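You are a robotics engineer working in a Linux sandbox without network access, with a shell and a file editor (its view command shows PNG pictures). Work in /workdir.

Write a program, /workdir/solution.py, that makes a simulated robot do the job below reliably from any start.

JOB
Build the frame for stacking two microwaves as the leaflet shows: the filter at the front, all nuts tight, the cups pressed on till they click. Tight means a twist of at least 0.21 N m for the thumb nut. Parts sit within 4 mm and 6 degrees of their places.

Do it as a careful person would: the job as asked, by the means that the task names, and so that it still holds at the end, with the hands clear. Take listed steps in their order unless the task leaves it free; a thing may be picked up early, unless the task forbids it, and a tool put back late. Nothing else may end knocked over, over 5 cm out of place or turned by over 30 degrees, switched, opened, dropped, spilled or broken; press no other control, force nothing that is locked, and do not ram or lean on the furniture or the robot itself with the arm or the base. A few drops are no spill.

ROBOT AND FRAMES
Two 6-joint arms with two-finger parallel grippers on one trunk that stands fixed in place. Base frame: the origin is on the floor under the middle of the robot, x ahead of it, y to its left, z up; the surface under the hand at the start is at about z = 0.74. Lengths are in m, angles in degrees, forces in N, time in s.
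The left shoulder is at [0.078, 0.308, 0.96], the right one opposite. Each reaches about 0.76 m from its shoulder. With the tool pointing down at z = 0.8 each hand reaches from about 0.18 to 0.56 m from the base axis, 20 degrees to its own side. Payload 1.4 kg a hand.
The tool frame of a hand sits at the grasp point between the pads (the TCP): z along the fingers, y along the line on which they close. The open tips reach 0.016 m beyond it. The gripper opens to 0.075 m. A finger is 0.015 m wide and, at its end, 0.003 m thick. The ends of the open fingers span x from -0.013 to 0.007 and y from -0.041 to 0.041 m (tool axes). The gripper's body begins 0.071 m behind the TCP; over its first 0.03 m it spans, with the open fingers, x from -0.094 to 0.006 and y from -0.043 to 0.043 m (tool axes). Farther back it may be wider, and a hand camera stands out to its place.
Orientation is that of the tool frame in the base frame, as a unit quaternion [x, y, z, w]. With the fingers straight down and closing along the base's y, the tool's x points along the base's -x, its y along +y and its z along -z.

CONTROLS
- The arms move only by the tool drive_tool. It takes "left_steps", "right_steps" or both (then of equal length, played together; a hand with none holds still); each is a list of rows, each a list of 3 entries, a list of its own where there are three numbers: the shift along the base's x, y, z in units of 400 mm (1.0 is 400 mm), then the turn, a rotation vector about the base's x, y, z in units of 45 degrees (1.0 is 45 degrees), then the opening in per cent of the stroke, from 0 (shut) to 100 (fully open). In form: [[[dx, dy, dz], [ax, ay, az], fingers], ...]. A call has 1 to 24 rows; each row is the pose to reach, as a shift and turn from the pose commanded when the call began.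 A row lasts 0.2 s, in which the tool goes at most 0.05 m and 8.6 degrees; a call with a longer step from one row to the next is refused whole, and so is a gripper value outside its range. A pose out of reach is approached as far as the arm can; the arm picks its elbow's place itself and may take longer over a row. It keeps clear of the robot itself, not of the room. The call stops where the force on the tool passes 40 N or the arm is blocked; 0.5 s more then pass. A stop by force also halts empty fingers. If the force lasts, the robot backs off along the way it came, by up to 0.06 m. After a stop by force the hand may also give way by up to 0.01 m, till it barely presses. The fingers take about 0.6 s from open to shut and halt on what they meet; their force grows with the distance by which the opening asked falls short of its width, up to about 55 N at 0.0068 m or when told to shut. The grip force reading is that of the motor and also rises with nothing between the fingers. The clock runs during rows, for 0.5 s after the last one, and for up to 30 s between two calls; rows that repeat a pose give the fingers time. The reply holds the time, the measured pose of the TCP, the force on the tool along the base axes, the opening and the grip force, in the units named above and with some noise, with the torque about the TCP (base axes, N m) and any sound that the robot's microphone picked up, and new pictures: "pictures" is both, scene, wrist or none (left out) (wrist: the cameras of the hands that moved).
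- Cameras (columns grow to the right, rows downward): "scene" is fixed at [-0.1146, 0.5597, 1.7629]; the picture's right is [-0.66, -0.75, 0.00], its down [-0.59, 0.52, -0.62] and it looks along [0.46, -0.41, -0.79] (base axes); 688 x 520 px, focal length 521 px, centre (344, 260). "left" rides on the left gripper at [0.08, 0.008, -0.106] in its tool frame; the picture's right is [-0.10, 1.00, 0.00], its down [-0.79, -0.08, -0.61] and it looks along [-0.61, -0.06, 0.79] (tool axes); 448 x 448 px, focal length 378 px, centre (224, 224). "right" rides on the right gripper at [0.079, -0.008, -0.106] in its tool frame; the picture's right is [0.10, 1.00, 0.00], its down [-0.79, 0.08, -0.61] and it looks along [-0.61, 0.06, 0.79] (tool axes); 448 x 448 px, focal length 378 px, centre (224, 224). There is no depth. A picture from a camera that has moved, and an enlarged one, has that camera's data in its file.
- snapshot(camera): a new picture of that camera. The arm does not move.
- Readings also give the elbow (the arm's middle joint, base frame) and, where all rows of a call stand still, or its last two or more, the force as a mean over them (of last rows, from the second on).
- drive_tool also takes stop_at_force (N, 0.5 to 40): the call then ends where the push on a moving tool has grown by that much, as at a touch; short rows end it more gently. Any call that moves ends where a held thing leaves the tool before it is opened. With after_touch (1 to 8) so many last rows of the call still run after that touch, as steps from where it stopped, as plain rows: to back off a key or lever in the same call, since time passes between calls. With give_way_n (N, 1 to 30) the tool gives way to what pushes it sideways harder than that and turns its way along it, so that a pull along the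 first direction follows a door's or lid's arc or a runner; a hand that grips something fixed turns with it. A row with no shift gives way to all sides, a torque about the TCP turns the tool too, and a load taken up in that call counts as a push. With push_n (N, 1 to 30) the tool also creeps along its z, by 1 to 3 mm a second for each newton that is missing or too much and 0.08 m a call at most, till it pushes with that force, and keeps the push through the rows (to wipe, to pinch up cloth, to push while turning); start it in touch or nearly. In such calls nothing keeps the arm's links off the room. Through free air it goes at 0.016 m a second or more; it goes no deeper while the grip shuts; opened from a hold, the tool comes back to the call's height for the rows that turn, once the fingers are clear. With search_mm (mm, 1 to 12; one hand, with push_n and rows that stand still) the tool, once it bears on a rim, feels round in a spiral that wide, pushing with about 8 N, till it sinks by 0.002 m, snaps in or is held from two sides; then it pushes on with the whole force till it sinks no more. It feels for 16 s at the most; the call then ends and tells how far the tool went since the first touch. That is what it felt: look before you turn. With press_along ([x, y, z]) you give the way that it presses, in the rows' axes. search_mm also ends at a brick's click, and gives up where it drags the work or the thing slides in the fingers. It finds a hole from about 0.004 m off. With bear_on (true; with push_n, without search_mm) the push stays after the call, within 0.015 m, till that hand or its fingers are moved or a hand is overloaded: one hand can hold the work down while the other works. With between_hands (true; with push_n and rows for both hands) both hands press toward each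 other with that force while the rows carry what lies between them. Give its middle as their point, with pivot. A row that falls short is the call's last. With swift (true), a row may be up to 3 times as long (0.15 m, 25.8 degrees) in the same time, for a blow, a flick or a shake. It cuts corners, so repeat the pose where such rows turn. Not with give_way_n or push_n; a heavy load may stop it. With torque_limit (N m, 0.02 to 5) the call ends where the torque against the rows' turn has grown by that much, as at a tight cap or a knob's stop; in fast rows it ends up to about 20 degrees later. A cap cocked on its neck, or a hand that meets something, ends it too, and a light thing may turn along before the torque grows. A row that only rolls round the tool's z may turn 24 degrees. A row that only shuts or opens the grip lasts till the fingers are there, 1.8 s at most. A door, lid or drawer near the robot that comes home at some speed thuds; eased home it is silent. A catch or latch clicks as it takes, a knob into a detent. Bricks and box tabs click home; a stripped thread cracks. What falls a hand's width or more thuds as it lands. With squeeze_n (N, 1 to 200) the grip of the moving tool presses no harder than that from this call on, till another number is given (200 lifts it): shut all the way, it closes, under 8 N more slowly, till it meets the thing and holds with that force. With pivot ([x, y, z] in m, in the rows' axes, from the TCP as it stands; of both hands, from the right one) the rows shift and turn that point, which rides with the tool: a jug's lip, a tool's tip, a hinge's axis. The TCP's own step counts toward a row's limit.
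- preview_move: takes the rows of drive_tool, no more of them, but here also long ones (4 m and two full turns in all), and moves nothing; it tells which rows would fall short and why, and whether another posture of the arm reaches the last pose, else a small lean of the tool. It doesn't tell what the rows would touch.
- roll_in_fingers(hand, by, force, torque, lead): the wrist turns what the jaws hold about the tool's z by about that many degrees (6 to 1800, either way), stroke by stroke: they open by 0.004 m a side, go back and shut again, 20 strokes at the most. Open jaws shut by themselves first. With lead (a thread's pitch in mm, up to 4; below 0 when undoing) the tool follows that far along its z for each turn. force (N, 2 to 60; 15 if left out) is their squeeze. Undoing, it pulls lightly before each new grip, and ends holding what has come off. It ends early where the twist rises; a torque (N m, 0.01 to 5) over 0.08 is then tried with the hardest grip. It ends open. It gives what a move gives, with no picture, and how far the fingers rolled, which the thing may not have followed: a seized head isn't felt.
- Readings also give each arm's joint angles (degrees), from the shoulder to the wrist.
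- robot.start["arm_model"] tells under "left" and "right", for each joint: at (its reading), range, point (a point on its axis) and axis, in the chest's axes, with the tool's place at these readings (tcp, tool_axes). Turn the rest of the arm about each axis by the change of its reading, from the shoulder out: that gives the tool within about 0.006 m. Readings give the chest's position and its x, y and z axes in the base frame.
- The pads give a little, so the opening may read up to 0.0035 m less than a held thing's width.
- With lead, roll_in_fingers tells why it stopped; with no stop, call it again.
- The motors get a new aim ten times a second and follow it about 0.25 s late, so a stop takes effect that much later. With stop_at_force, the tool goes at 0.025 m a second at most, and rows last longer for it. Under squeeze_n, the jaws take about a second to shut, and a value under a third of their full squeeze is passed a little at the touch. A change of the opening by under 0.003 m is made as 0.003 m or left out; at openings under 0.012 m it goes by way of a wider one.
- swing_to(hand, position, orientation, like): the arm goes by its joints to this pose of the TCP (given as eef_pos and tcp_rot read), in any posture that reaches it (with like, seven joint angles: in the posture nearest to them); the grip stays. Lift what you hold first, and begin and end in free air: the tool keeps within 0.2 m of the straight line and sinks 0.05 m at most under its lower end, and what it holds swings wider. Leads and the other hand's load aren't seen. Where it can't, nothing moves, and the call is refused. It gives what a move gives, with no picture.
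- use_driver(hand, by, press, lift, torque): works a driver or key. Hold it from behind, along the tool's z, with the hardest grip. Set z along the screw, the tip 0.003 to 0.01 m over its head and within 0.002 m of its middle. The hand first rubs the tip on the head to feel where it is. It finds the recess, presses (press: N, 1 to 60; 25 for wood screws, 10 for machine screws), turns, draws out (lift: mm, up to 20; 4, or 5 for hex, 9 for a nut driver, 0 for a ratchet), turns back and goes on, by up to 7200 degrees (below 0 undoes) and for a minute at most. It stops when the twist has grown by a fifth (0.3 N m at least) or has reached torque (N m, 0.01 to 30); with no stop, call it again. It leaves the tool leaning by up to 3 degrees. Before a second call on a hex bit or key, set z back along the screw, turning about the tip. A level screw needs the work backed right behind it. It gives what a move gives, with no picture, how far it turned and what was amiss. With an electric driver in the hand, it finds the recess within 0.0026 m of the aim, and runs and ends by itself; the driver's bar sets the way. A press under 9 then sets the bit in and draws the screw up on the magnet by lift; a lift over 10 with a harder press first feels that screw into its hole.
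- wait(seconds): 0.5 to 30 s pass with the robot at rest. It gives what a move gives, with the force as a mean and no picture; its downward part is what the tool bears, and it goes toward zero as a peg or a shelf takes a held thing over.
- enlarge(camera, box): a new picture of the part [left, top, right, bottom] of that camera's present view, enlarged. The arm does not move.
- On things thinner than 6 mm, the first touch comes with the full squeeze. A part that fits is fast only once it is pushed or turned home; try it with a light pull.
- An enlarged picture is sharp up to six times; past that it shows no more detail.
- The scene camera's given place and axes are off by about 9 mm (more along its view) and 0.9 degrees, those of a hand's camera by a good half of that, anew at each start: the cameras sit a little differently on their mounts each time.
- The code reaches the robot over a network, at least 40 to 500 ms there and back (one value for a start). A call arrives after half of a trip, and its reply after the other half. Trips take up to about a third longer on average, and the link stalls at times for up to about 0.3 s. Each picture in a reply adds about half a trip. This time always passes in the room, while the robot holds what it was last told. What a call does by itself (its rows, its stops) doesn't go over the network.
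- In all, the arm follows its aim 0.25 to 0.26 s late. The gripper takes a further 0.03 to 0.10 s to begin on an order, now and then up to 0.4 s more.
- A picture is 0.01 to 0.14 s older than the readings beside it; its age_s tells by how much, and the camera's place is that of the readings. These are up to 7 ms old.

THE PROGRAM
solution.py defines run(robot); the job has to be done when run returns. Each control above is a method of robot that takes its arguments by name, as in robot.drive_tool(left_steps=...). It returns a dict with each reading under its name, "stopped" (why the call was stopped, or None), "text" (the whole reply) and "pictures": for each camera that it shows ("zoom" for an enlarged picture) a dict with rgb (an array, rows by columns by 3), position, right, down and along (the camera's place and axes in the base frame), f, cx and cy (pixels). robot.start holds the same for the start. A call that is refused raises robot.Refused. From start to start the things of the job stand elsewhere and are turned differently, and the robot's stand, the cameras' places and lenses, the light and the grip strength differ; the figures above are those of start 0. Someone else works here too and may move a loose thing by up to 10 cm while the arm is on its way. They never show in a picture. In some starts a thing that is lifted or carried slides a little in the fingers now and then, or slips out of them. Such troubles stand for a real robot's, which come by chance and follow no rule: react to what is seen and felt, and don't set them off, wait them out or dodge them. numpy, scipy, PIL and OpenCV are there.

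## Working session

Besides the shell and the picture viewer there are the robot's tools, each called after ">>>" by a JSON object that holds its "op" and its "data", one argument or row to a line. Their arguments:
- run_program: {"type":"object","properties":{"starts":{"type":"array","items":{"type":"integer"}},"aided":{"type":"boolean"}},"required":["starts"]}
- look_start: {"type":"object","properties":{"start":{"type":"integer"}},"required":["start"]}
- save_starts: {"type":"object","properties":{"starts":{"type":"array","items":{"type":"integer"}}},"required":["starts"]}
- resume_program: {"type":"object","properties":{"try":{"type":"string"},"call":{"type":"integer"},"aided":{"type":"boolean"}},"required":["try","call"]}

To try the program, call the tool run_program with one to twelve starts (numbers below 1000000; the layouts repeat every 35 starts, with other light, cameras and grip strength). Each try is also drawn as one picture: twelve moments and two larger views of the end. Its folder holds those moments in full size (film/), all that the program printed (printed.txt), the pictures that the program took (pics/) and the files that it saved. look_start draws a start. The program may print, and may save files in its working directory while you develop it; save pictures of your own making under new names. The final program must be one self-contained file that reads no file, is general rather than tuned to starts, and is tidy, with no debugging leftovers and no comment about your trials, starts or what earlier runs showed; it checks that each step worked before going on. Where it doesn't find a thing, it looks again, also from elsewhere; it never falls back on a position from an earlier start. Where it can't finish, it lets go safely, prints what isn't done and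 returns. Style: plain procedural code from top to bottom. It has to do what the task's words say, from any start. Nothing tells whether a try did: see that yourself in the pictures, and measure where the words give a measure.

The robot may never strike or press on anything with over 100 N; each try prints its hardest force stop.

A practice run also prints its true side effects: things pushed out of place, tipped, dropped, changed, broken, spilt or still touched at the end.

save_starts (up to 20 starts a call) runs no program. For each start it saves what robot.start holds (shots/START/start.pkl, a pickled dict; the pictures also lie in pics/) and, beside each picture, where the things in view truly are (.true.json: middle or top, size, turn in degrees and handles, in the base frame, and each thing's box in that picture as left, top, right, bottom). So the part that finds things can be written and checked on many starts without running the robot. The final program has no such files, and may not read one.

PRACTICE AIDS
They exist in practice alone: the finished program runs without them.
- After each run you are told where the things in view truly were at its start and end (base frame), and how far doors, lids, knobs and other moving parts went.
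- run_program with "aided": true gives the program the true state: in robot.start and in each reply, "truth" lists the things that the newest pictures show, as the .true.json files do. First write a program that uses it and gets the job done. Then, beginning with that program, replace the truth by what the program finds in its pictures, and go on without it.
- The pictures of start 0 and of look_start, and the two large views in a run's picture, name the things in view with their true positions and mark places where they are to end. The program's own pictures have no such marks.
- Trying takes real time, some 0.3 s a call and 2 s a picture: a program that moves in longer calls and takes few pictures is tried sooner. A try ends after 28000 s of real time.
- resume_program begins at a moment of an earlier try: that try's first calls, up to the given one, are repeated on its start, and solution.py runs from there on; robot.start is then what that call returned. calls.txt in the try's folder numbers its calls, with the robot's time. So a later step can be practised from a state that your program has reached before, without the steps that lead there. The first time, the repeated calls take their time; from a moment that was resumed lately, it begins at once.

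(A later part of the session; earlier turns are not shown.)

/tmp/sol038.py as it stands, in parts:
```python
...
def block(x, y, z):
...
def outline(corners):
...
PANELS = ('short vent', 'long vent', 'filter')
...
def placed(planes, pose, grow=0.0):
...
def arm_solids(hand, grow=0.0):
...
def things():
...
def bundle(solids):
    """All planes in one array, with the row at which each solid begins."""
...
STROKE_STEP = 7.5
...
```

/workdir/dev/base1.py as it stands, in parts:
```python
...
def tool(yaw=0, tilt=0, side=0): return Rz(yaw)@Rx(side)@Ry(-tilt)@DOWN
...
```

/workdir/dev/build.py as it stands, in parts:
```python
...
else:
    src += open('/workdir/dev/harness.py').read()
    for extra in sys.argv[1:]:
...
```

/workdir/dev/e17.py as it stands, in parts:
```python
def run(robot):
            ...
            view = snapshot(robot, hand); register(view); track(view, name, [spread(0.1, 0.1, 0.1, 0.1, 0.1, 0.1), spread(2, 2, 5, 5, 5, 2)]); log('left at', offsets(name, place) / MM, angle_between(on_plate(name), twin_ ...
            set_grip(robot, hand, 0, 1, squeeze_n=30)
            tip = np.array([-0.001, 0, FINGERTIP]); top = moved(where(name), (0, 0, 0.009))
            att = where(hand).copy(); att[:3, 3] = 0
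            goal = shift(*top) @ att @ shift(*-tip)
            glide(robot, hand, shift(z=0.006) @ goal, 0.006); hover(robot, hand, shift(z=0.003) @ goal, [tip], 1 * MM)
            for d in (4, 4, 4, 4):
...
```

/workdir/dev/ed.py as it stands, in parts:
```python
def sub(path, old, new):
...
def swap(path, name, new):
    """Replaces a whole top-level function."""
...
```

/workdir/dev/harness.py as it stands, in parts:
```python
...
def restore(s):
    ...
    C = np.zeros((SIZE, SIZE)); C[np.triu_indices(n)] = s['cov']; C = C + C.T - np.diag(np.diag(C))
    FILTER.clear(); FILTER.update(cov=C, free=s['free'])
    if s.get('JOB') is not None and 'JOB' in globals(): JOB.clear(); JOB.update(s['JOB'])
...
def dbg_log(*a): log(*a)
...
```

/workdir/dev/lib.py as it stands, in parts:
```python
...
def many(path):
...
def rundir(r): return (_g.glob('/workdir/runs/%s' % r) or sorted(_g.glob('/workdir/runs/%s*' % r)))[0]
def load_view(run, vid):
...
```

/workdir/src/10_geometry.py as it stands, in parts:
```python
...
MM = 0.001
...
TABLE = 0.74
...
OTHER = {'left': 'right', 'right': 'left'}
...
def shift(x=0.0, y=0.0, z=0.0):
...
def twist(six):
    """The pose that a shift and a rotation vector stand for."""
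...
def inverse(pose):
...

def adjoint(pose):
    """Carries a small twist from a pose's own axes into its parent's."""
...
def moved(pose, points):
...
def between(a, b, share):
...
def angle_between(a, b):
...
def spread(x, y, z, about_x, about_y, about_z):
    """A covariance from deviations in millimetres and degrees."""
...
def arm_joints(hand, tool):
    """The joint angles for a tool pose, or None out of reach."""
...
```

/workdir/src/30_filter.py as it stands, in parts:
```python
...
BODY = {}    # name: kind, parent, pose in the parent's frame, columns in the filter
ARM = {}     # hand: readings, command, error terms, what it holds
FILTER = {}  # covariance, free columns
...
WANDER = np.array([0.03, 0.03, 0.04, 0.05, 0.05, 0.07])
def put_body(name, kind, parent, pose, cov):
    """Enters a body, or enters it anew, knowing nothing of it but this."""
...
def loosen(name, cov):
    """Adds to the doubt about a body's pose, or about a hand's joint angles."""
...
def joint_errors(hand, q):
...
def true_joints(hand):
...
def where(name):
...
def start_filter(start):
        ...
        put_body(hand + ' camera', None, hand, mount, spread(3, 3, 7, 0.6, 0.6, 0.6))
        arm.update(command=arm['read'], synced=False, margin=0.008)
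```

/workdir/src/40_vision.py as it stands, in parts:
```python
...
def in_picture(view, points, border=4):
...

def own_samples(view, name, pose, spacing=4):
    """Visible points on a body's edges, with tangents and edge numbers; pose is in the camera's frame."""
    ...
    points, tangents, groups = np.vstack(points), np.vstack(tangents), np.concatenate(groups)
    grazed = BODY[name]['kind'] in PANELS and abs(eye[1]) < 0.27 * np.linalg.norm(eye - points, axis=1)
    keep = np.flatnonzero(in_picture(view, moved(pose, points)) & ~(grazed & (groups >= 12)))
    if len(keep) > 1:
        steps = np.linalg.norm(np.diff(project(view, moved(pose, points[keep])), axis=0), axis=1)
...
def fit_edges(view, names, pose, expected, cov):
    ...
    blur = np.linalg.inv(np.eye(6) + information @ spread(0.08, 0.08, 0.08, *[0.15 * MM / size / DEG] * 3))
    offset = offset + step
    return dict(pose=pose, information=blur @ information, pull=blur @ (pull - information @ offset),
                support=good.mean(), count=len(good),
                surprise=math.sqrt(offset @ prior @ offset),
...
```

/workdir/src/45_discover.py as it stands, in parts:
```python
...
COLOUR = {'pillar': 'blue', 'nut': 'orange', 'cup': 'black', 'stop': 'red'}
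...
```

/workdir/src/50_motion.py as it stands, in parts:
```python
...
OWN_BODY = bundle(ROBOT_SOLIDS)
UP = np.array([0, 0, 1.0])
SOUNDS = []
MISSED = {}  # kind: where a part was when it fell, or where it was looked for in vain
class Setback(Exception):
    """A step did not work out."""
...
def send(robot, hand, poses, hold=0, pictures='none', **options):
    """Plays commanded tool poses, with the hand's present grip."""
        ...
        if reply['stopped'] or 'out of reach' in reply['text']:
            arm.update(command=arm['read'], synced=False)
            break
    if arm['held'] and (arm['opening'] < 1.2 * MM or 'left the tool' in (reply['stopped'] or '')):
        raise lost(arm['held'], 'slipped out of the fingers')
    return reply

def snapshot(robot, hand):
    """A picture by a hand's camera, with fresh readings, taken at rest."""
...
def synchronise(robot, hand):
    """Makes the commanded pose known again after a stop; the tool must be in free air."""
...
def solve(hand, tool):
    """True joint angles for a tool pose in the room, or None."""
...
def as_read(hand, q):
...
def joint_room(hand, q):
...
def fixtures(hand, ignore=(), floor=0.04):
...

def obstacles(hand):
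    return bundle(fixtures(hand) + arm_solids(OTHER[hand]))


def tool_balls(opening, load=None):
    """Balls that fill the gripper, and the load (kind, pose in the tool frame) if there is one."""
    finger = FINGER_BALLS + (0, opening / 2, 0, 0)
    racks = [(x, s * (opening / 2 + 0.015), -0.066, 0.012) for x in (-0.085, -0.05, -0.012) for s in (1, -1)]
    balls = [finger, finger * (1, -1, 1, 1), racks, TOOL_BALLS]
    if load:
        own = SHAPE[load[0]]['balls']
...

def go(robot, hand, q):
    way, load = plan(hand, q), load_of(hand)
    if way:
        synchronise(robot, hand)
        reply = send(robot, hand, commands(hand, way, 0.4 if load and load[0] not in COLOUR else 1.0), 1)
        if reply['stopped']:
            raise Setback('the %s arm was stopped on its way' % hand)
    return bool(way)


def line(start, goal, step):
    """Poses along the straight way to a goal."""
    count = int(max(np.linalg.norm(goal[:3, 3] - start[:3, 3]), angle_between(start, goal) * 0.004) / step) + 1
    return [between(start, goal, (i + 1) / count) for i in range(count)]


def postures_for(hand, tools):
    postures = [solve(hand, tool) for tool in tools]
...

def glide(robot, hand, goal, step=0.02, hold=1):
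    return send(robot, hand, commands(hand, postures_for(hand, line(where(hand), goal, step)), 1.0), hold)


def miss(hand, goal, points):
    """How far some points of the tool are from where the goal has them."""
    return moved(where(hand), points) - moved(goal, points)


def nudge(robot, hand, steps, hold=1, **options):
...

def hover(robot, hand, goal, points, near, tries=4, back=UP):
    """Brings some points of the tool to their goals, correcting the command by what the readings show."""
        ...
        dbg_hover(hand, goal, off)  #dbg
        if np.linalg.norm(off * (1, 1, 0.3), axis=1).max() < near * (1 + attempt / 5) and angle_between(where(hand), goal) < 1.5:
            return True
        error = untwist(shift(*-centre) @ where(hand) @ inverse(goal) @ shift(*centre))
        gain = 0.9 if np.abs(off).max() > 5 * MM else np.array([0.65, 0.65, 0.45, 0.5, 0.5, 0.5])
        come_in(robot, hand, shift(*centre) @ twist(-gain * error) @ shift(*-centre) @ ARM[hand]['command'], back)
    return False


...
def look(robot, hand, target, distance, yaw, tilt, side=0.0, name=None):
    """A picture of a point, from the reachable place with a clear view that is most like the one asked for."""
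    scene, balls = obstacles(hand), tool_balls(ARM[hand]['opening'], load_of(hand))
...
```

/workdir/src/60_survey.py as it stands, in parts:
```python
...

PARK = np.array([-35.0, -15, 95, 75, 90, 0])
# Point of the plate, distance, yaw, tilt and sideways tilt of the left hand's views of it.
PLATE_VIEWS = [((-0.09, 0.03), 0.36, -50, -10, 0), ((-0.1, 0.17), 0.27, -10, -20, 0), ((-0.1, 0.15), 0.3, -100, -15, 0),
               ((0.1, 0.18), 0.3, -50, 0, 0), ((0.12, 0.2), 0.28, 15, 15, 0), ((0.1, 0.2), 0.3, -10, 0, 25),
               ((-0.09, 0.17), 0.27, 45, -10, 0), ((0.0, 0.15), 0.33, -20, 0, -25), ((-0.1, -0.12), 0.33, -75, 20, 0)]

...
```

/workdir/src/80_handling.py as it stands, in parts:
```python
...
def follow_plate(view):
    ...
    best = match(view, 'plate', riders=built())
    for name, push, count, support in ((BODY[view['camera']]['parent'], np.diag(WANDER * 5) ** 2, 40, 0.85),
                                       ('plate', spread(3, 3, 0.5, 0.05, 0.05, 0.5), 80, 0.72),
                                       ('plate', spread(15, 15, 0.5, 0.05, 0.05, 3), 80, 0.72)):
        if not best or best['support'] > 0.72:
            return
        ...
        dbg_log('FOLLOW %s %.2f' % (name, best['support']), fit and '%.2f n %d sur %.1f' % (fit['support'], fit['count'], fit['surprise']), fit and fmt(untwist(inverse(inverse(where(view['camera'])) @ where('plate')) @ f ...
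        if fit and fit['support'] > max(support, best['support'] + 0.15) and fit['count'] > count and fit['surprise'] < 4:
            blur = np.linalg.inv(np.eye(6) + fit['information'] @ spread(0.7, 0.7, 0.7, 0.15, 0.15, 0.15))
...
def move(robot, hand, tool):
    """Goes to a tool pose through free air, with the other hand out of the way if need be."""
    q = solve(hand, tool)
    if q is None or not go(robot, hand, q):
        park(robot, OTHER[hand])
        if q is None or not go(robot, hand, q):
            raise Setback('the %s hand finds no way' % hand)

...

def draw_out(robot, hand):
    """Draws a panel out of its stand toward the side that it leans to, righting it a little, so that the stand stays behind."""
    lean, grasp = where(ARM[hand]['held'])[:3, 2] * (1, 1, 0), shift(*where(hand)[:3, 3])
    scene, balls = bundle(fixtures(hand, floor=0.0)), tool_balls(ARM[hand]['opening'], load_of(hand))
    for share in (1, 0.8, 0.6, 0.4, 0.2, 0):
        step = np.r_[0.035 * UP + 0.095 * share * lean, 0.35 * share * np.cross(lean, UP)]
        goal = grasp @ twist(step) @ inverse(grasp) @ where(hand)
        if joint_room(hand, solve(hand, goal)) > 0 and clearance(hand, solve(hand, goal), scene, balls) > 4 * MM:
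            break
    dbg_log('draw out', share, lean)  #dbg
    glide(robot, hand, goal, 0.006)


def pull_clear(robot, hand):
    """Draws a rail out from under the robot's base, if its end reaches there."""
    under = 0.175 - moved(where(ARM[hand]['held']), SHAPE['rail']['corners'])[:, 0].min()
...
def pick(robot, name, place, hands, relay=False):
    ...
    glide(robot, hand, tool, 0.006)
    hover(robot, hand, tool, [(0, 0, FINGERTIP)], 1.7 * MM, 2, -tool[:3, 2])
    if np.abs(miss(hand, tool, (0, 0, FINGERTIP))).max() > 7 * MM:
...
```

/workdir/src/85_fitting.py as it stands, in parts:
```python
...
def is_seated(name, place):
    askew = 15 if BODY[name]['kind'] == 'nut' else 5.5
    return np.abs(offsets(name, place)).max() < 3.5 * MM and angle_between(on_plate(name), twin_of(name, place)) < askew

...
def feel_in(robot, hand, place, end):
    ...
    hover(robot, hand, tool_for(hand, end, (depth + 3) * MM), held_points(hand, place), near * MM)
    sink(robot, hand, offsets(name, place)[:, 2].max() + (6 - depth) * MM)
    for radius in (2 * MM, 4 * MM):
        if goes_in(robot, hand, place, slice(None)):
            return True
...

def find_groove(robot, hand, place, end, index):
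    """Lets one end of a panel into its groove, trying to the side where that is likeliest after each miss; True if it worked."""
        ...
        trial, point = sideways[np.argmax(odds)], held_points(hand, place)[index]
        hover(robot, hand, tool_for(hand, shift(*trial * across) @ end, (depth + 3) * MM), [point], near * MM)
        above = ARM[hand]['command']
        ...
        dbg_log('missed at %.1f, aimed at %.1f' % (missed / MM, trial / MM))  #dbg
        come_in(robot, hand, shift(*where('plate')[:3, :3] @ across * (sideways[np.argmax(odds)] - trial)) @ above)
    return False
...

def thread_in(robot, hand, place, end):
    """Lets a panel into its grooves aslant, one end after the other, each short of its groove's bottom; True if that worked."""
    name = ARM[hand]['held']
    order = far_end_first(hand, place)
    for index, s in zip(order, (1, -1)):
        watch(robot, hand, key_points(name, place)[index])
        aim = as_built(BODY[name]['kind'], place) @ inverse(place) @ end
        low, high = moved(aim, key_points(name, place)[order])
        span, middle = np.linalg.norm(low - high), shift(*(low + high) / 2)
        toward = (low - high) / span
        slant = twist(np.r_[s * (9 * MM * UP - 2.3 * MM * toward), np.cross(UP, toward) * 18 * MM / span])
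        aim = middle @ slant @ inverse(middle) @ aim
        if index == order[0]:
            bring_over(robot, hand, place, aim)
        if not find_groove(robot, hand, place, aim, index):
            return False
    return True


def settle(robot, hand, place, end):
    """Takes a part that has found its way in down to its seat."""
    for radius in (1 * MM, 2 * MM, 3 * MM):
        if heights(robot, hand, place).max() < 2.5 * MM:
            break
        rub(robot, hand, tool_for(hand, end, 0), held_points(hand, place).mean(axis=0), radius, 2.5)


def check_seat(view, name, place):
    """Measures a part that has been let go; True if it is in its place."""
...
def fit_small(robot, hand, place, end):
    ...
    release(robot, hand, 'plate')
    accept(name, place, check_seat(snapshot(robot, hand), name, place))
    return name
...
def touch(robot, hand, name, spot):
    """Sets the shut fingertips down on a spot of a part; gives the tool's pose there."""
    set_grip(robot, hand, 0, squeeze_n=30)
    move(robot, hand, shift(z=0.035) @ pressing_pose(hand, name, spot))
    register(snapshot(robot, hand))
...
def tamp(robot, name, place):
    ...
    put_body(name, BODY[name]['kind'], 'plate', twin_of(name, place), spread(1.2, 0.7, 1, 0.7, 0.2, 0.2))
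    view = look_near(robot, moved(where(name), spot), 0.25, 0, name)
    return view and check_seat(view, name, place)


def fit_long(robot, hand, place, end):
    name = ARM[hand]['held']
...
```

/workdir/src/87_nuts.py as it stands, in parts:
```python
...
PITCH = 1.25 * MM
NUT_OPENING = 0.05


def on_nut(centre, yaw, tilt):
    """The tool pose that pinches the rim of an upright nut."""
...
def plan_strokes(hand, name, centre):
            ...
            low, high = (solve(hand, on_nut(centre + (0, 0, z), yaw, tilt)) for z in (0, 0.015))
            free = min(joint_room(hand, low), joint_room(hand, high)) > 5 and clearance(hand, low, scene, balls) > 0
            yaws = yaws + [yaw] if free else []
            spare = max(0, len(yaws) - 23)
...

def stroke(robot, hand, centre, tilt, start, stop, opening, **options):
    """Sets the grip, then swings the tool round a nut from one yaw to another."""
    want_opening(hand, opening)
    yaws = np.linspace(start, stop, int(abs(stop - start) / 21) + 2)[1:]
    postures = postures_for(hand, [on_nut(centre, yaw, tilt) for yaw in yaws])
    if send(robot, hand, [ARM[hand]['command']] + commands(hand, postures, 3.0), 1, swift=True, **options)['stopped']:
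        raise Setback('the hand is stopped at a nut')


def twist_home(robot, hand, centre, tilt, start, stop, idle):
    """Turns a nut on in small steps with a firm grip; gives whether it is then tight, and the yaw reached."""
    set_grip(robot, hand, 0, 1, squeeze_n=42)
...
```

View /workdir/m.png

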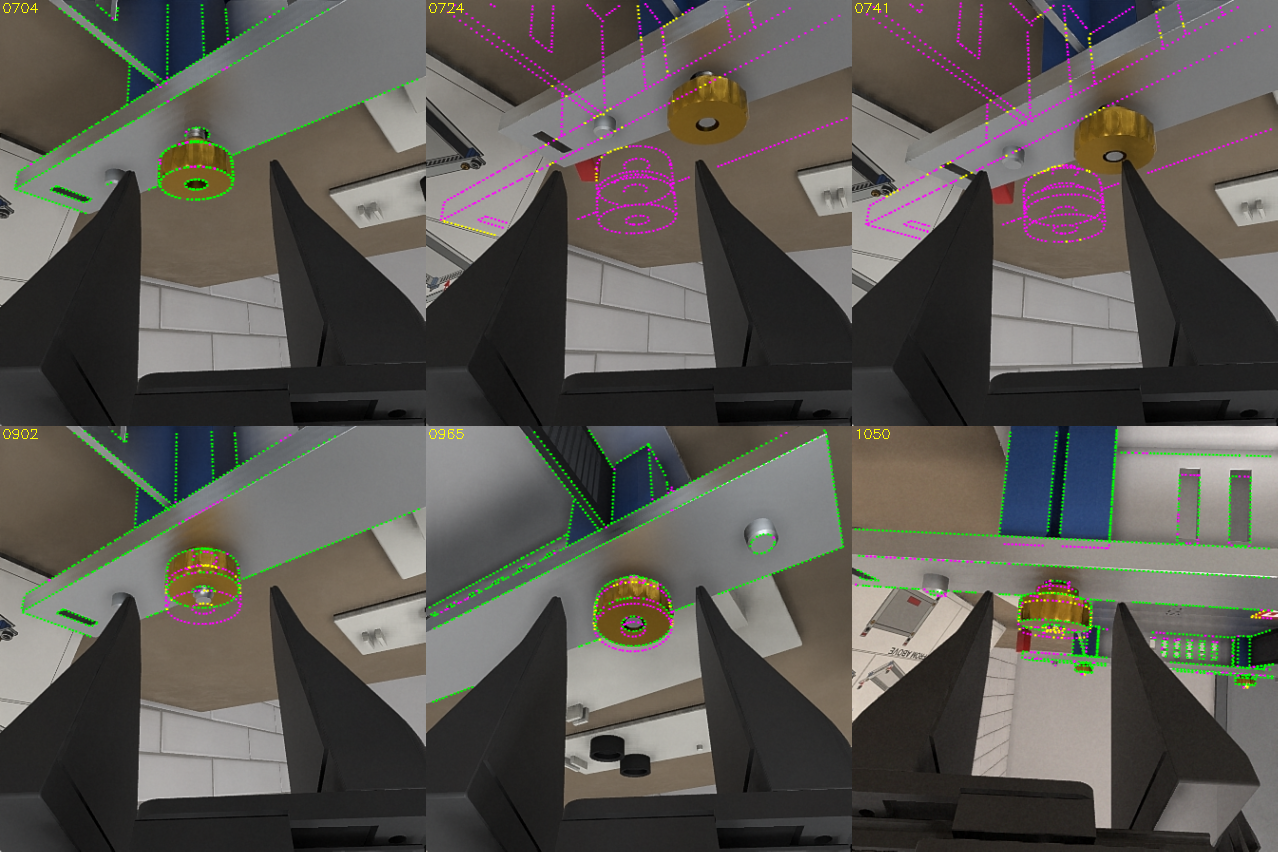

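```bash
cd /workdir; python3 - <<'EOF'
exec(open('/workdir/dev/lib.py').read())
for run,hand,ns in (('046_start37','left',[704,706,707,708,711,715,722,723,724,736,737,740,741,902,903,904]),('046_start37','right',[1037,1050,1051,1052,1053,1054]),('046_start36','left',range(510,520))):
  for c in many(rundir(run)+'/calls.pkl'):
    if c['n'] in ns:
        a=c['arms'][hand]; qc=arm_joints(hand,a['command'])
        print(c['n'],a['q'].round(1), None if qc is None else qc.round(1), len(c['args'].get(hand+'_steps',[])), a['force'])
for vid in (704,724):
    v=load_view('046_start37',vid); print(ARM['left']['terms'].round(2), joint_errors('left',ARM['left']['q']).round(2))
EOF
```

```text
704 [ 14.5  64.1  39.2  70.8 119.9  71.3] [ 14.7  64.6  38.8  70.2 120.4  71.7] 1 [-6.4  2.2 -1.2]
706 [ 14.5  65.6  38.8  69.7 120.2  71.6] [ 14.6  65.7  38.3  69.4 120.4  71.8] 8 [-2.1  1.   1. ]
707 [  3.6  68.   38.1  72.6  64.  -69.6] [ 14.5  66.4  38.4  69.9 120.3  71.5] 9 [ 3.8  0.  -1.4]
708 [ 14.4  66.5  36.7  72.1 120.   71.8] [  3.3  66.2  37.9  70.4  62.5 -69.8] 9 [ 6.2 -1.1  1.5]
711 [ 14.2  67.8  36.   72.2 120.3  71.5] [  3.3  66.2  38.1  70.4  62.5 -69.8] 9 [ 8.5 -3.1 -0.4]
715 [ 14.4  71.   29.5  76.4 120.1  71.7] [  3.3  66.2  38.2  70.2  62.5 -69.8] 9 [ 8.7 -2.2  0.1]
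722 [  3.5  66.7  39.   70.9  63.3 -69.3] [ 14.5  66.1  38.5  69.5 120.3  71.6] 9 [ 9.2 -1.1  0. ]
723 [ 14.5  72.   26.2  78.  120.1  71.8] [  3.3  66.2  38.4  70.   62.5 -69.8] 9 [-0.2  1.3  0. ]
724 [ 14.5  72.9  25.4  77.7 120.1  71.8] [ 14.6  71.2  26.7  76.6 120.4  71.9] 1 [ 6.9 -1.2  1. ]
736 [ 14.4  70.8  28.8  76.1 120.1  71.7] [  3.2  66.2  38.8  69.7  62.5 -69.8] 9 [ 5.1 -1.6  0. ]
737 [  3.3  64.8  38.1  70.8  61.8 -69.1] [ 14.5  70.5  28.4  75.5 120.4  71.8] 9 [5.3 0.8 7. ]
740 [ 14.3  72.2  27.2  76.7 119.9  71.5] [  3.3  66.1  39.   69.4  62.5 -69.8] 9 [ 7.7 -3.2 -0.9]
741 [ 14.3  72.5  26.9  76.1 119.9  71.5] [ 14.6  70.5  28.8  75.2 120.4  71.9] 1 [ 8.  -2.1  0.5]
902 [ 14.2  63.8  39.9  69.7 119.8  71.4] [ 14.1  64.8  38.4  70.4 119.7  71.2] 1 [-3.9  0.9 -0.5]
903 [ 14.2  65.1  38.9  69.2 119.9  71.4] [ 14.1  64.8  38.4  70.4 119.7  71.2] 8 [ 0.1 -1.1  0.6]
904 [ 14.2  66.1  38.9  69.3 120.1  71.6] [ 14.1  66.3  38.5  69.4 120.   71.5] 8 [ 0.4 -0.5  1.6]
1037 [ -3.7  64.9  44.6  67.9  44.7 -82.8] [ -3.9  64.6  46.4  67.1  44.3 -83.2] 1 [ 0.9 -0.1  0.6]
1050 [ -3.7  64.4  45.7  67.   45.  -83.1] [ -4.   64.6  47.   66.5  44.4 -83.2] 1 [0.9 0.1 0.8]
1051 [ 17.   67.3  40.8  70.6 134.1  84. ] [ -4.   64.6  47.   66.5  44.4 -83.2] 10 [ 0.8 -1.1  0.1]
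1052 [ -3.6  65.   45.1  67.   44.8 -82.6] [ 17.3  66.5  42.9  69.  135.1  84.5] 10 [ 3.3 -0.9  1.5]
1053 [ 17.   66.4  42.7  69.  134.6  84. ] [ -4.   64.6  47.1  66.3  44.4 -83.2] 10 [6.6 2.5 2. ]
1054 [ 10.1  37.9 101.4  -0.3 101.7  13.5] [ 17.3  66.6  43.   68.9 135.   84.5] 10 [ 0.4 -0.9 -1.2]
510 [ 12.5  54.3  58.   65.5  91.7 -93.8] [ 12.4  54.7  57.8  65.7  92.1 -93.9] 6 [0.6 0.  0.7]
511 [ 12.5  54.6  59.1  64.   91.5 -93.8] [ 12.4  54.9  58.3  64.9  92.1 -93.9] 6 [ 0.7 -0.5  3.8]
512 [ 12.5  54.6  59.1  64.1  91.5 -93.8] [ 12.4  55.4  59.6  63.2  92.1 -93.9] 4 [-1.3  0.3  0.4]
513 [ 12.5  54.6  59.1  64.1  91.5 -93.8] [ 12.4  54.6  59.1  64.1  91.5 -93.9] 2 [-1.8  0.8 -0.5]
514 [ 12.4  54.   47.3  76.9  91.5 -93.8] [ 12.4  54.6  59.1  64.1  91.5 -93.9] 7 [-2.1  0.1 -0.6]
515 [ 12.4  54.   47.3  76.9  91.5 -93.8] [ 12.2  54.2  46.7  77.4  91.5 -93.9] 1 [-2.2  0.  -1. ]
516 [  8.2  56.4  48.9  73.1 106.8  82.3] [ 12.2  54.2  46.7  77.4  91.5 -93.9] 24 [ 0.8 -0.1  0.9]
517 [  8.5  57.4  51.3  69.4 106.6  82.9] [  8.   57.5  48.3  73.6 107.1  82.9] 6 [ 0.9 -0.3  2.1]
518 [  8.5  57.5  51.3  69.4 106.6  82.9] [  8.6  57.9  52.3  68.6 106.3  83. ] 1 [-0.3  0.2  0.8]
519 [  6.8  57.1  52.6  68.1  76.8 -83.3] [  8.6  57.9  52.3  68.6 106.3  83. ] 10 [-6.   0.3 -0.5]
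[-0.01  0.77 -0.31 -3.97 -1.69 -1.11  0.01  0.1  -0.26  0.5   0.28 -0.1   0.66  0.    0.   -0.   -0.    0.    0.01] [-0.11 -0.57  3.12 -5.38 -1.82 -1.09]
[-0.01  0.71 -0.25 -3.99 -1.68 -1.13  0.01  0.09 -0.28  0.51  0.3  -0.1   0.69 -0.    0.    0.    0.    0.   -0.  ] [-0.11 -2.79  7.66 -7.72 -1.82 -1.13]
```

```bash
cd /workdir; grep -n "nudge(\|come_in(\|hover(\|sink(" src/*.py | grep -v "^src/50_motion.py:.*def " | cut -c1-150; cat > /tmp/e.py <<'EOF'
import sys; sys.path.insert(0,'/workdir/dev')
from ed import *
# A: room for the other arm
sub('30_filter.py',"arm.update(command=arm['read'], synced=False, margin=0.008)","arm.update(command=arm['read'], synced=False, margin=0.008, berth=0.02)")
sub('/workdir/dev/harness.py',"    FILTER.clear(); FILTER.update(cov=C","    for a in ARM.values(): a.setdefault('berth', 0.02)\n    FILTER.clear(); FILTER.update(cov=C")
swap('50_motion.py','obstacles','''
def obstacles(hand):
    """The fixtures and the other arm, with the room that it needs to lower what it holds."""
    other = ARM[OTHER[hand]]
    solids = arm_solids(OTHER[hand], other['berth'])
    if other['held']:
        drop = np.clip(where(other['held'])[2, 3] - TABLE - 0.03, 0, 0.08)
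        solids += [placed(planes, shift(z=-drop)) for planes in solids]
    return bundle(fixtures(hand) + solids)
''')
sub('50_motion.py','''            arm.update(command=arm['read'], synced=False)
            break
''','''            arm.update(command=arm['read'], synced=False)
            if 'other arm' in reply['text']:
                ARM[OTHER[hand]]['berth'] = min(0.04, ARM[OTHER[hand]]['berth'] + 0.005)
            break
''')
swap('50_motion.py','go','''
def go(robot, hand, q):
    """Goes to a posture through free air; False if there is no way."""
    way, load = plan(hand, q), load_of(hand)
    if not way:
        return False
    synchronise(robot, hand)
    reply = send(robot, hand, commands(hand, way, 0.4 if load and load[0] not in COLOUR else 1.0), 1)
    if reply['stopped']:
        raise Setback('the %s arm was stopped on its way' % hand)
    return 'other arm' not in reply['text']


def park(robot, hand):
    if travel(true_joints(hand), PARK) > 0.05:
        go(robot, hand, PARK)
''')
swap('60_survey.py','park','')
sub('60_survey.py',"PARK = np.array([-35.0, -15, 95, 75, 90, 0])\n","")
sub('50_motion.py',"UP = np.array([0, 0, 1.0])\n","PARK = np.array([-35.0, -15, 95, 75, 90, 0])\nUP = np.array([0, 0, 1.0])\nRETREAT = 0.015\nLIFT = shift(z=RETREAT)\n")
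swap('50_motion.py','glide','''
def glide(robot, hand, goal, step=0.02, hold=1):
    """Takes the tool along a straight line; the other hand makes way if need be."""
    for _ in range(2):
        reply = send(robot, hand, commands(hand, postures_for(hand, line(where(hand), goal, step)), 1.0), hold)
        if 'other arm' not in reply['text'] or ARM[OTHER[hand]]['held']:
            return
        park(robot, OTHER[hand])
''')
swap('50_motion.py','nudge','''
def backed(command, back, distance):
    """A command moved by a distance along a retreat, which is given as a motion of the room."""
    return between(command, back @ command, distance / RETREAT)
''')
swap('50_motion.py','sink','''
def sink(robot, hand, depth, back=LIFT):
    """Lowers the command slowly."""
    send(robot, hand, [backed(ARM[hand]['command'], back, -step) for step in np.linspace(0, depth, 6)[1:]], 1)
''')
swap('50_motion.py','come_in','''
def come_in(robot, hand, command, back=LIFT):
    """Goes to a command by way of a short retreat, so that the joints' friction always acts alike."""
    way = [backed(command, back, away * MM) for away in (15, 15, 11, 7, 4, 2, 0)]
    send(robot, hand, line(ARM[hand]['command'], way[0], 0.01) + way[1:], 1)
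''')
sub('50_motion.py',"def hover(robot, hand, goal, points, near, tries=4, back=UP):","def hover(robot, hand, goal, points, near, tries=4, back=LIFT, askew=1.5):")
sub('50_motion.py',"""        if np.linalg.norm(off * (1, 1, 0.3), axis=1).max() < near * (1 + attempt / 5) and angle_between(where(hand), goal) < 1.5:
            return True
""","""        if max(np.linalg.norm(off * (1, 1, 0.3), axis=1).max() / near, angle_between(where(hand), goal) / askew) < 1 + attempt / 5:
            return
""")
sub('50_motion.py',"""ARM[hand]['command'], back)
    return False
""","""ARM[hand]['command'], back)
""")
sub('80_handling.py',"1.7 * MM, 2, -tool[:3, 2])","1.7 * MM, 2, shift(*-RETREAT * tool[:3, 2]))")
# C: panels are looked at from the side
sub('50_motion.py','''    """A picture of a point, from the reachable place with a clear view that is most like the one asked for."""''',
'''    """A picture of a point, from the reachable place most like the one asked for that shows it, and a panel from aside."""''')
sub('50_motion.py','''        q = solve(hand, tool)
        if joint_room(hand, q) < 4 or clearance(hand, q, scene, balls) < 0.025:
            continue
        eye = (tool @ BODY[hand + ' camera']['pose'])[:3, 3]
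''','''        eye, q = (tool @ BODY[hand + ' camera']['pose'])[:3, 3], solve(hand, tool)
        if name and BODY[name]['kind'] in PANELS and abs((eye - target) @ where(name)[:3, 1]) < 0.42 * np.linalg.norm(eye - target):
            continue
        if joint_room(hand, q) < 4 or clearance(hand, q, scene, balls) < 0.025:
            continue
''')
# D: the black filter shows its outline alone
sub('40_vision.py' if 'grazed' in open('/workdir/src/40_vision.py').read() else '30_filter.py','''    grazed = BODY[name]['kind'] in PANELS and abs(eye[1]) < 0.27 * np.linalg.norm(eye - points, axis=1)
    keep = np.flatnonzero(in_picture(view, moved(pose, points)) & ~(grazed & (groups >= 12)))
''','''    keep = np.flatnonzero(in_picture(view, moved(pose, points)) & stand_out(BODY[name]['kind'], eye, points, tangents, groups))
''')
sub('40_vision.py','''def own_samples(view''','''def stand_out(kind, eye, points, tangents, groups):
    """Which edge points can be made out: not a vent's slots at a grazing angle, and of the black filter only its outline."""
    if kind == 'filter':
        faces_seen = np.sum((eye * np.sign(points) > np.abs(points)) & (np.abs(tangents) < 0.5), axis=1)
        return (faces_seen == 1) & (np.abs(tangents[:, 1]) < 0.5)
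    return kind not in PANELS or (groups < 12) | (abs(eye[1]) > 0.27 * np.linalg.norm(eye - points, axis=1))


def own_samples(view''')
sub('40_vision.py',"""    offset = offset + step
    return dict(""","""    offset = offset + step
    shares = (member @ member.sum(axis=0)) ** (-0.5 * (BODY[names[0]]['kind'] == 'filter'))
    return dict(""")
sub('40_vision.py',"support=good.mean(), count","support=np.average(good, weights=shares), count")
# E
swap('80_handling.py','draw_out','''
def draw_out(robot, hand):
    """Takes a leaning panel out so that its stand stays behind: righted if the arm can do that, else drawn the way it leans."""
    panel = where(ARM[hand]['held'])
    lean, foot = panel[:3, 2] * (1, 1, 0), shift(*moved(panel, (0, 0, -0.024)))
    scene, balls = bundle(fixtures(hand, floor=0.0)), tool_balls(ARM[hand]['opening'], load_of(hand))
    ways = [(away, height, 1) for away, height, _ in block((0, 0.03, 0.06), (0.035, 0.055), (0,))]
    for away, height, righting in ways + [(0.11 * share, 0.035, 0.35 * share) for share in (1, 0.8, 0.6, 0.4, 0.2, 0)]:
        goal = foot @ twist(np.r_[height * UP + away * lean, righting * np.cross(lean, UP)]) @ inverse(foot) @ where(hand)
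        postures = [solve(hand, between(where(hand), goal, share)) for share in (0.5, 1)]
        if all(joint_room(hand, q) > 0 and clearance(hand, q, scene, balls) > room for q, room in zip(postures, (0, 4 * MM))):
            break
    dbg_log('draw out', away, height, righting, lean)  #dbg
    glide(robot, hand, goal, 0.006)
''')
# F
sub('80_handling.py','''    for name, push, count, support in ((BODY[view['camera']]['parent'], np.diag(WANDER * 5) ** 2, 40, 0.85),
                                       ('plate', spread(3, 3, 0.5, 0.05, 0.05, 0.5), 80, 0.72),
                                       ('plate', spread(15, 15, 0.5, 0.05, 0.05, 3), 80, 0.72)):
''','''    for name, push, support in ((BODY[view['camera']]['parent'], np.diag(WANDER * 5) ** 2, 0.82),
                                ('plate', spread(3, 3, 0.5, 0.05, 0.05, 0.5), 0.72),
                                ('plate', spread(15, 15, 0.5, 0.05, 0.05, 3), 0.72)):
''')
sub('80_handling.py',"fit['count'] > count and","fit['count'] > 80 and")
swap('85_fitting.py','check_seat','''
def find_again(view, name):
    """Measures a part that has been let go near its place; True if it is found."""
    register(view)
    shifts = [spread(0.1, 0.1, 0.1, 0.1, 0.1, 0.1), spread(2, 2, 8, 3, 2, 2)]
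    return track(view, name, shifts + [spread(5, 6, 20, 8, 5, 3)] * (BODY[name]['kind'] not in COLOUR))


def check_seat(robot, hand, name, place):
    """Whether a part is in its place, as a hand sees it from where it is or else from farther off; None if it is not found."""
    found = hand and find_again(snapshot(robot, hand), name)
    dbg_log('SEATED?', name, found, (offsets(name, place) / MM).round(1).tolist(), angle_between(on_plate(name), twin_of(name, place)))  #dbg
    if not (found and is_seated(name, place)):
        worst = key_points(name, place)[np.argmax(np.linalg.norm(offsets(name, place), axis=1))]
        view = look_near(robot, moved(where(name), worst * (0.6, 0, 0)), 0.28, 0, name)
        found = view and find_again(view, name)
        dbg_log('SEATED??', name, found, (offsets(name, place) / MM).round(1).tolist(), angle_between(on_plate(name), twin_of(name, place)))  #dbg
    return is_seated(name, place) if found else None
''')
sub('85_fitting.py',"    return np.abs(offsets(name, place)).max() < 3.5 * MM and angle_between(on_plate(name), twin_of(name, place)) < askew","    return bool(np.abs(offsets(name, place)).max() < 3.5 * MM and angle_between(on_plate(name), twin_of(name, place)) < askew)")
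sub('85_fitting.py',"accept(name, place, check_seat(snapshot(robot, hand), name, place))","accept(name, place, check_seat(robot, hand, name, place))")
sub('90_job.py',"check_seat(snapshot(robot, hand), name, place)","check_seat(robot, hand, name, place)")
sub('85_fitting.py','''    view = look_near(robot, moved(where(name), spot), 0.25, 0, name)
    return view and check_seat(view, name, place)
''','''    return check_seat(robot, None, name, place)
''')
sub('85_fitting.py','''    set_grip(robot, hand, 0, squeeze_n=30)
''','''    set_grip(robot, hand, 0, 1, squeeze_n=30)
    if ARM[hand]['opening'] > 1.5 * MM:
        set_grip(robot, hand, ARM[hand]['opening'] + 0.012, 1)
        raise Setback('the fingers are not clear')
''')
# B
swap('85_fitting.py','goes_in','''
def goes_in(robot, hand, place, which=slice(None), back=LIFT):
    """Whether some key points of the held part are well below where they meet their counterparts."""
    depth = FIT[BODY[ARM[hand]['held']]['kind']][1] * MM
    enough = min(4 * MM, depth / 2)
    level = heights(robot, hand, place)[which].max() - depth
    if -enough - MM / 2 < level < -1.5 * MM:
        sink(robot, hand, 4 * MM, back)
        level = heights(robot, hand, place)[which].max() - depth
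    return level < -enough
''')
s=open('/workdir/src/85_fitting.py').read().replace("goes_in(robot, hand, place, slice(None))","goes_in(robot, hand, place)"); open('/workdir/src/85_fitting.py','w').write(s)
sub('85_fitting.py',"def find_groove(robot, hand, place, end, index):","def find_groove(robot, hand, place, end, index, back):")
sub('85_fitting.py',"[point], near * MM)","[point], near * MM, 4, back, 0.6)")
sub('85_fitting.py',"""(6 - depth) * MM)
        if goes_in(robot, hand, place, index):""","""(6 - depth) * MM, back)
        if goes_in(robot, hand, place, index, back):""")
sub('85_fitting.py',"- trial)) @ above)","- trial)) @ above, back)")
swap('85_fitting.py','thread_in','''
def thread_in(robot, hand, place, end):
    """Lets a panel into its grooves aslant, one end after the other, each short of its groove's bottom; True if that worked."""
    name = ARM[hand]['held']
    order = far_end_first(hand, place)
    for index, s in zip(order, (1, -1)):
        watch(robot, hand, key_points(name, place)[index])
        aim = as_built(BODY[name]['kind'], place) @ inverse(place) @ end
        low, high = moved(aim, key_points(name, place)[order])
        span = np.linalg.norm(low - high)
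        toward = (low - high) / span
        aim = about((low + high) / 2, s * (5.5 * MM * UP - 2.3 * MM * toward), np.cross(UP, toward) * 11 * MM / span) @ aim
        if index == order[0]:
            back = LIFT
            bring_over(robot, hand, place, aim)
        else:
            back = where('plate') @ about(high, RETREAT * UP, np.cross(UP, toward) * 10 * MM / span) @ inverse(where('plate'))
        if not find_groove(robot, hand, place, aim, index, back):
            return False
    return True
''')
sub('10_geometry.py','''def adjoint(pose):''','''def about(point, step, rotation):
    """The motion that turns by a rotation vector about a point, and shifts that point by a step."""
    return shift(*point) @ twist(np.r_[step, rotation]) @ shift(*-np.array(point))


def adjoint(pose):''')
sub('80_handling.py',"lean, foot = panel[:3, 2] * (1, 1, 0), shift(*moved(panel, (0, 0, -0.024)))","lean, foot = panel[:3, 2] * (1, 1, 0), moved(panel, (0, 0, -0.024))")
sub('80_handling.py',"goal = foot @ twist(np.r_[height * UP + away * lean, righting * np.cross(lean, UP)]) @ inverse(foot) @ where(hand)","goal = about(foot, height * UP + away * lean, righting * np.cross(lean, UP)) @ where(hand)")
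sub('50_motion.py',"come_in(robot, hand, shift(*centre) @ twist(-gain * error) @ shift(*-centre) @ ARM[hand]['command'], back)","come_in(robot, hand, about(centre, *np.split(-gain * error, 2)) @ ARM[hand]['command'], back)")
swap('85_fitting.py','fit_long','''
def lower_long(robot, hand, place, end):
    """Lowers a long part that has found its way in as far as its lean and the hand's room allow; True if it stays in."""
    depth = FIT[BODY[ARM[hand]['held']]['kind']][1] * MM
    scene, balls = bundle(fixtures(hand, floor=0.0)), tool_balls(ARM[hand]['opening'] + 0.012)
    lean = math.acos(min(1.0, abs(end[2, 2])))
    height = max(0.0, depth - 6 * MM - 1.5 * MM / max(lean, 1e-3))
    while height < depth - 12 * MM and clearance(hand, postures_for(hand, [tool_for(hand, end, height)])[0], scene, balls) < 4 * MM:
        height += 4 * MM
    glide(robot, hand, tool_for(hand, end, height - 3 * MM), 0.004)
    if heights(robot, hand, place).max() > depth - 3 * MM:
        return False
    if not height:
        settle(robot, hand, place, end)
    return True


def fit_long(robot, hand, place, end):
    name = ARM[hand]['held']
    kind = BODY[name]['kind']
    move(robot, hand, tool_for(hand, end, RISE[kind]))
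    measure_held(robot, hand)
    for index in far_end_first(hand, place)[kind in PANELS:]:
        watch(robot, hand, key_points(name, place)[index])
    if not ((thread_in if kind in PANELS else feel_in)(robot, hand, place, end) and lower_long(robot, hand, place, end)):
        glide(robot, hand, tool_for(hand, end, RISE[kind]), 0.008)
        raise Setback('a %s does not go in' % kind)
    release(robot, hand, 'plate')
    put_body(name, kind, 'plate', twin_of(name, place), spread(1.2, 0.7, 1, 0.7, 0.2, 0.2))
    for pillar in things():
        if BODY[pillar]['kind'] == 'pillar':
            loosen(pillar, spread(0.4, 0.4, 0, 0, 0, 1))
    seated = check_seat(robot, OTHER[hand], name, place)
    for _ in range(2):
        if seated is False and kind in PANELS and (np.abs(offsets(name, place)) < (0.005, 0.005, 0.045)).all():
            seated = tamp(robot, name, place)
    accept(name, place, seated)
    return name
''')
swap('85_fitting.py','settle','''
def settle(robot, hand, place, end):
    """Takes a part that has found its way in down to its seat."""
    for radius in (1 * MM, 2 * MM, 3 * MM):
        if offsets(ARM[hand]['held'], place)[:, 2].max() < 2.5 * MM:
            break
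        rub(robot, hand, tool_for(hand, end, 0), held_points(hand, place).mean(axis=0), radius, 2.5)
        heights(robot, hand, place)
''')
# G
sub('87_nuts.py',"""            free = min(joint_room(hand, low), joint_room(hand, high)) > 5 and clearance(hand, low, scene, balls) > 0
""","""            free = (min(joint_room(hand, low), joint_room(hand, high)) > 5 and as_read(hand, low)[2] > BENT
                    and clearance(hand, low, scene, balls) > 0)
""")
sub('87_nuts.py',"NUT_OPENING = 0.05\n","NUT_OPENING = 0.05\nBENT = 48  # an elbow that reads less is too nearly straight for a stroke\nSTROKE_STEP = np.array([8, 8, 8, 12, 21, 21])  # the most that each joint turns in a row\n")
swap('87_nuts.py','stroke','''
def stroke(robot, hand, centre, tilt, start, stop, opening, **options):
    """Sets the grip, then swings the tool round a nut from one yaw to another."""
    want_opening(hand, opening)
    postures = postures_for(hand, [on_nut(centre, yaw, tilt) for yaw in np.linspace(start, stop, 61)])
    rows = np.cumsum(np.abs(np.diff(postures, axis=0) / STROKE_STEP).max(axis=1))
    marks = np.linspace(0, rows[-1], int(rows[-1]) + 2)[1:]
    postures = [postures[np.argmin(np.abs(rows - mark)) + 1] for mark in marks]
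    if send(robot, hand, [ARM[hand]['command']] + commands(hand, postures, 3.0), 1, swift=True, **options)['stopped']:
        raise Setback('the hand is stopped at a nut')
''')
EOF
python3 /tmp/e.py && python3 dev/build.py dev; grep -n "return glide\|= glide" src/*.py
```

```text
src/50_motion.py:247:    nudge(robot, hand, [(0, 0, -step) for step in np.linspace(0, depth, 6)[1:]])
src/50_motion.py:261:        dbg_hover(hand, goal, off)  #dbg
src/50_motion.py:266:        come_in(robot, hand, shift(*centre) @ twist(-gain * error) @ shift(*-centre) @ ARM[hand]['command'], back)
src/80_handling.py:162:    hover(robot, hand, tool, [(0, 0, FINGERTIP)], 1.7 * MM, 2, -tool[:3, 2])
src/80_handling.py:272:    hover(robot, hand, tool_for(hand, end, 0.012), [(0, 0, 0)], (3 if kind in COLOUR else 1) * MM, 3)
src/80_handling.py:273:    sink(robot, hand, 0.013 + miss(hand, tool_for(hand, end, 0.008), (0, 0, 0))[2])
src/85_fitting.py:92:        sink(robot, hand, 4 * MM)
src/85_fitting.py:102:    hover(robot, hand, tool_for(hand, end, (depth + 3) * MM), held_points(hand, place), near * MM)
src/85_fitting.py:103:    sink(robot, hand, offsets(name, place)[:, 2].max() + (6 - depth) * MM)
src/85_fitting.py:119:        hover(robot, hand, tool_for(hand, shift(*trial * across) @ end, (depth + 3) * MM), [point], near * MM)
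src/85_fitting.py:121:        sink(robot, hand, offsets(name, place)[index, 2] + (6 - depth) * MM)
src/85_fitting.py:128:        come_in(robot, hand, shift(*where('plate')[:3, :3] @ across * (sideways[np.argmax(odds)] - trial)) @ above)
src/85_fitting.py:205:    sink(robot, hand, offsets(name, place)[0, 2] + 3 * MM)
src/85_fitting.py:229:    hover(robot, hand, shift(z=0.01) @ tool, [SHUT_TIP], 2 * MM, 3)
src/85_fitting.py:230:    sink(robot, hand, miss(hand, tool, SHUT_TIP)[2] + 4 * MM)
src/87_nuts.py:75:            hover(robot, hand, on_nut(centre, start, tilt), [(0, 0, FINGERTIP)], 1.5 * MM, 2)
2554 lines
src/80_handling.py:99:            return glide(robot, hand, goal, 0.012)
```

```bash
cd /workdir; ls; wc -l src/*; ls dev; ls runs | tail -10
```

```text
dev
m.png
m2.png
pics
runs
shots
solution.py
src
start0
   165 src/10_geometry.py
   189 src/20_shapes.py
   195 src/30_filter.py
   269 src/40_vision.py
   185 src/45_discover.py
   339 src/50_motion.py
   130 src/60_survey.py
   129 src/70_grasps.py
   279 src/80_handling.py
   348 src/85_fitting.py
    95 src/87_nuts.py
    17 src/88_cups.py
   142 src/90_job.py
  2482 total
armgap.py
base0.py
base1.py
build.py
cal.py
cal0.py
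cal1.py
cal2.py
cal3.py
calls.py
dims.py
e1.py
e10.py
e11.py
e12.py
e13.py
e14.py
e15.py
e16.py
e17.py
e18.py
e2.py
e20.py
e21.py
e22.py
e3.py
e4.py
e5.py
e6.py
e7.py
e8.py
e9.py
ed.py
expnut.py
fits.py
harness.py
herr.py
jl.py
kin.py
lag.py
lg.sh
lib.py
mont.py
moves.py
one.py
pred.py
prof.py
rect0.py
resume.txt
show.py
slips.py
sum.py
t10.py
t11.py
t12.py
t13.py
t14.py
t15.py
t16.py
t17.py
t18.py
t19.py
t2.py
t20.py
t21.py
t22.py
t23.py
t24.py
t25.py
t26.py
t27.py
t28.py
t29.py
t3.py
t30.py
t31.py
t32.py
t4.py
t5.py
t6.py
t7.py
t8.py
t9.py
t_cal.py
tab.py
terms.py
tru.py
vis0.py
042_start36
043_start37
044_start39
045_start44
046_start35
046_start36
046_start37
046_start39
046_start41
046_start44
```

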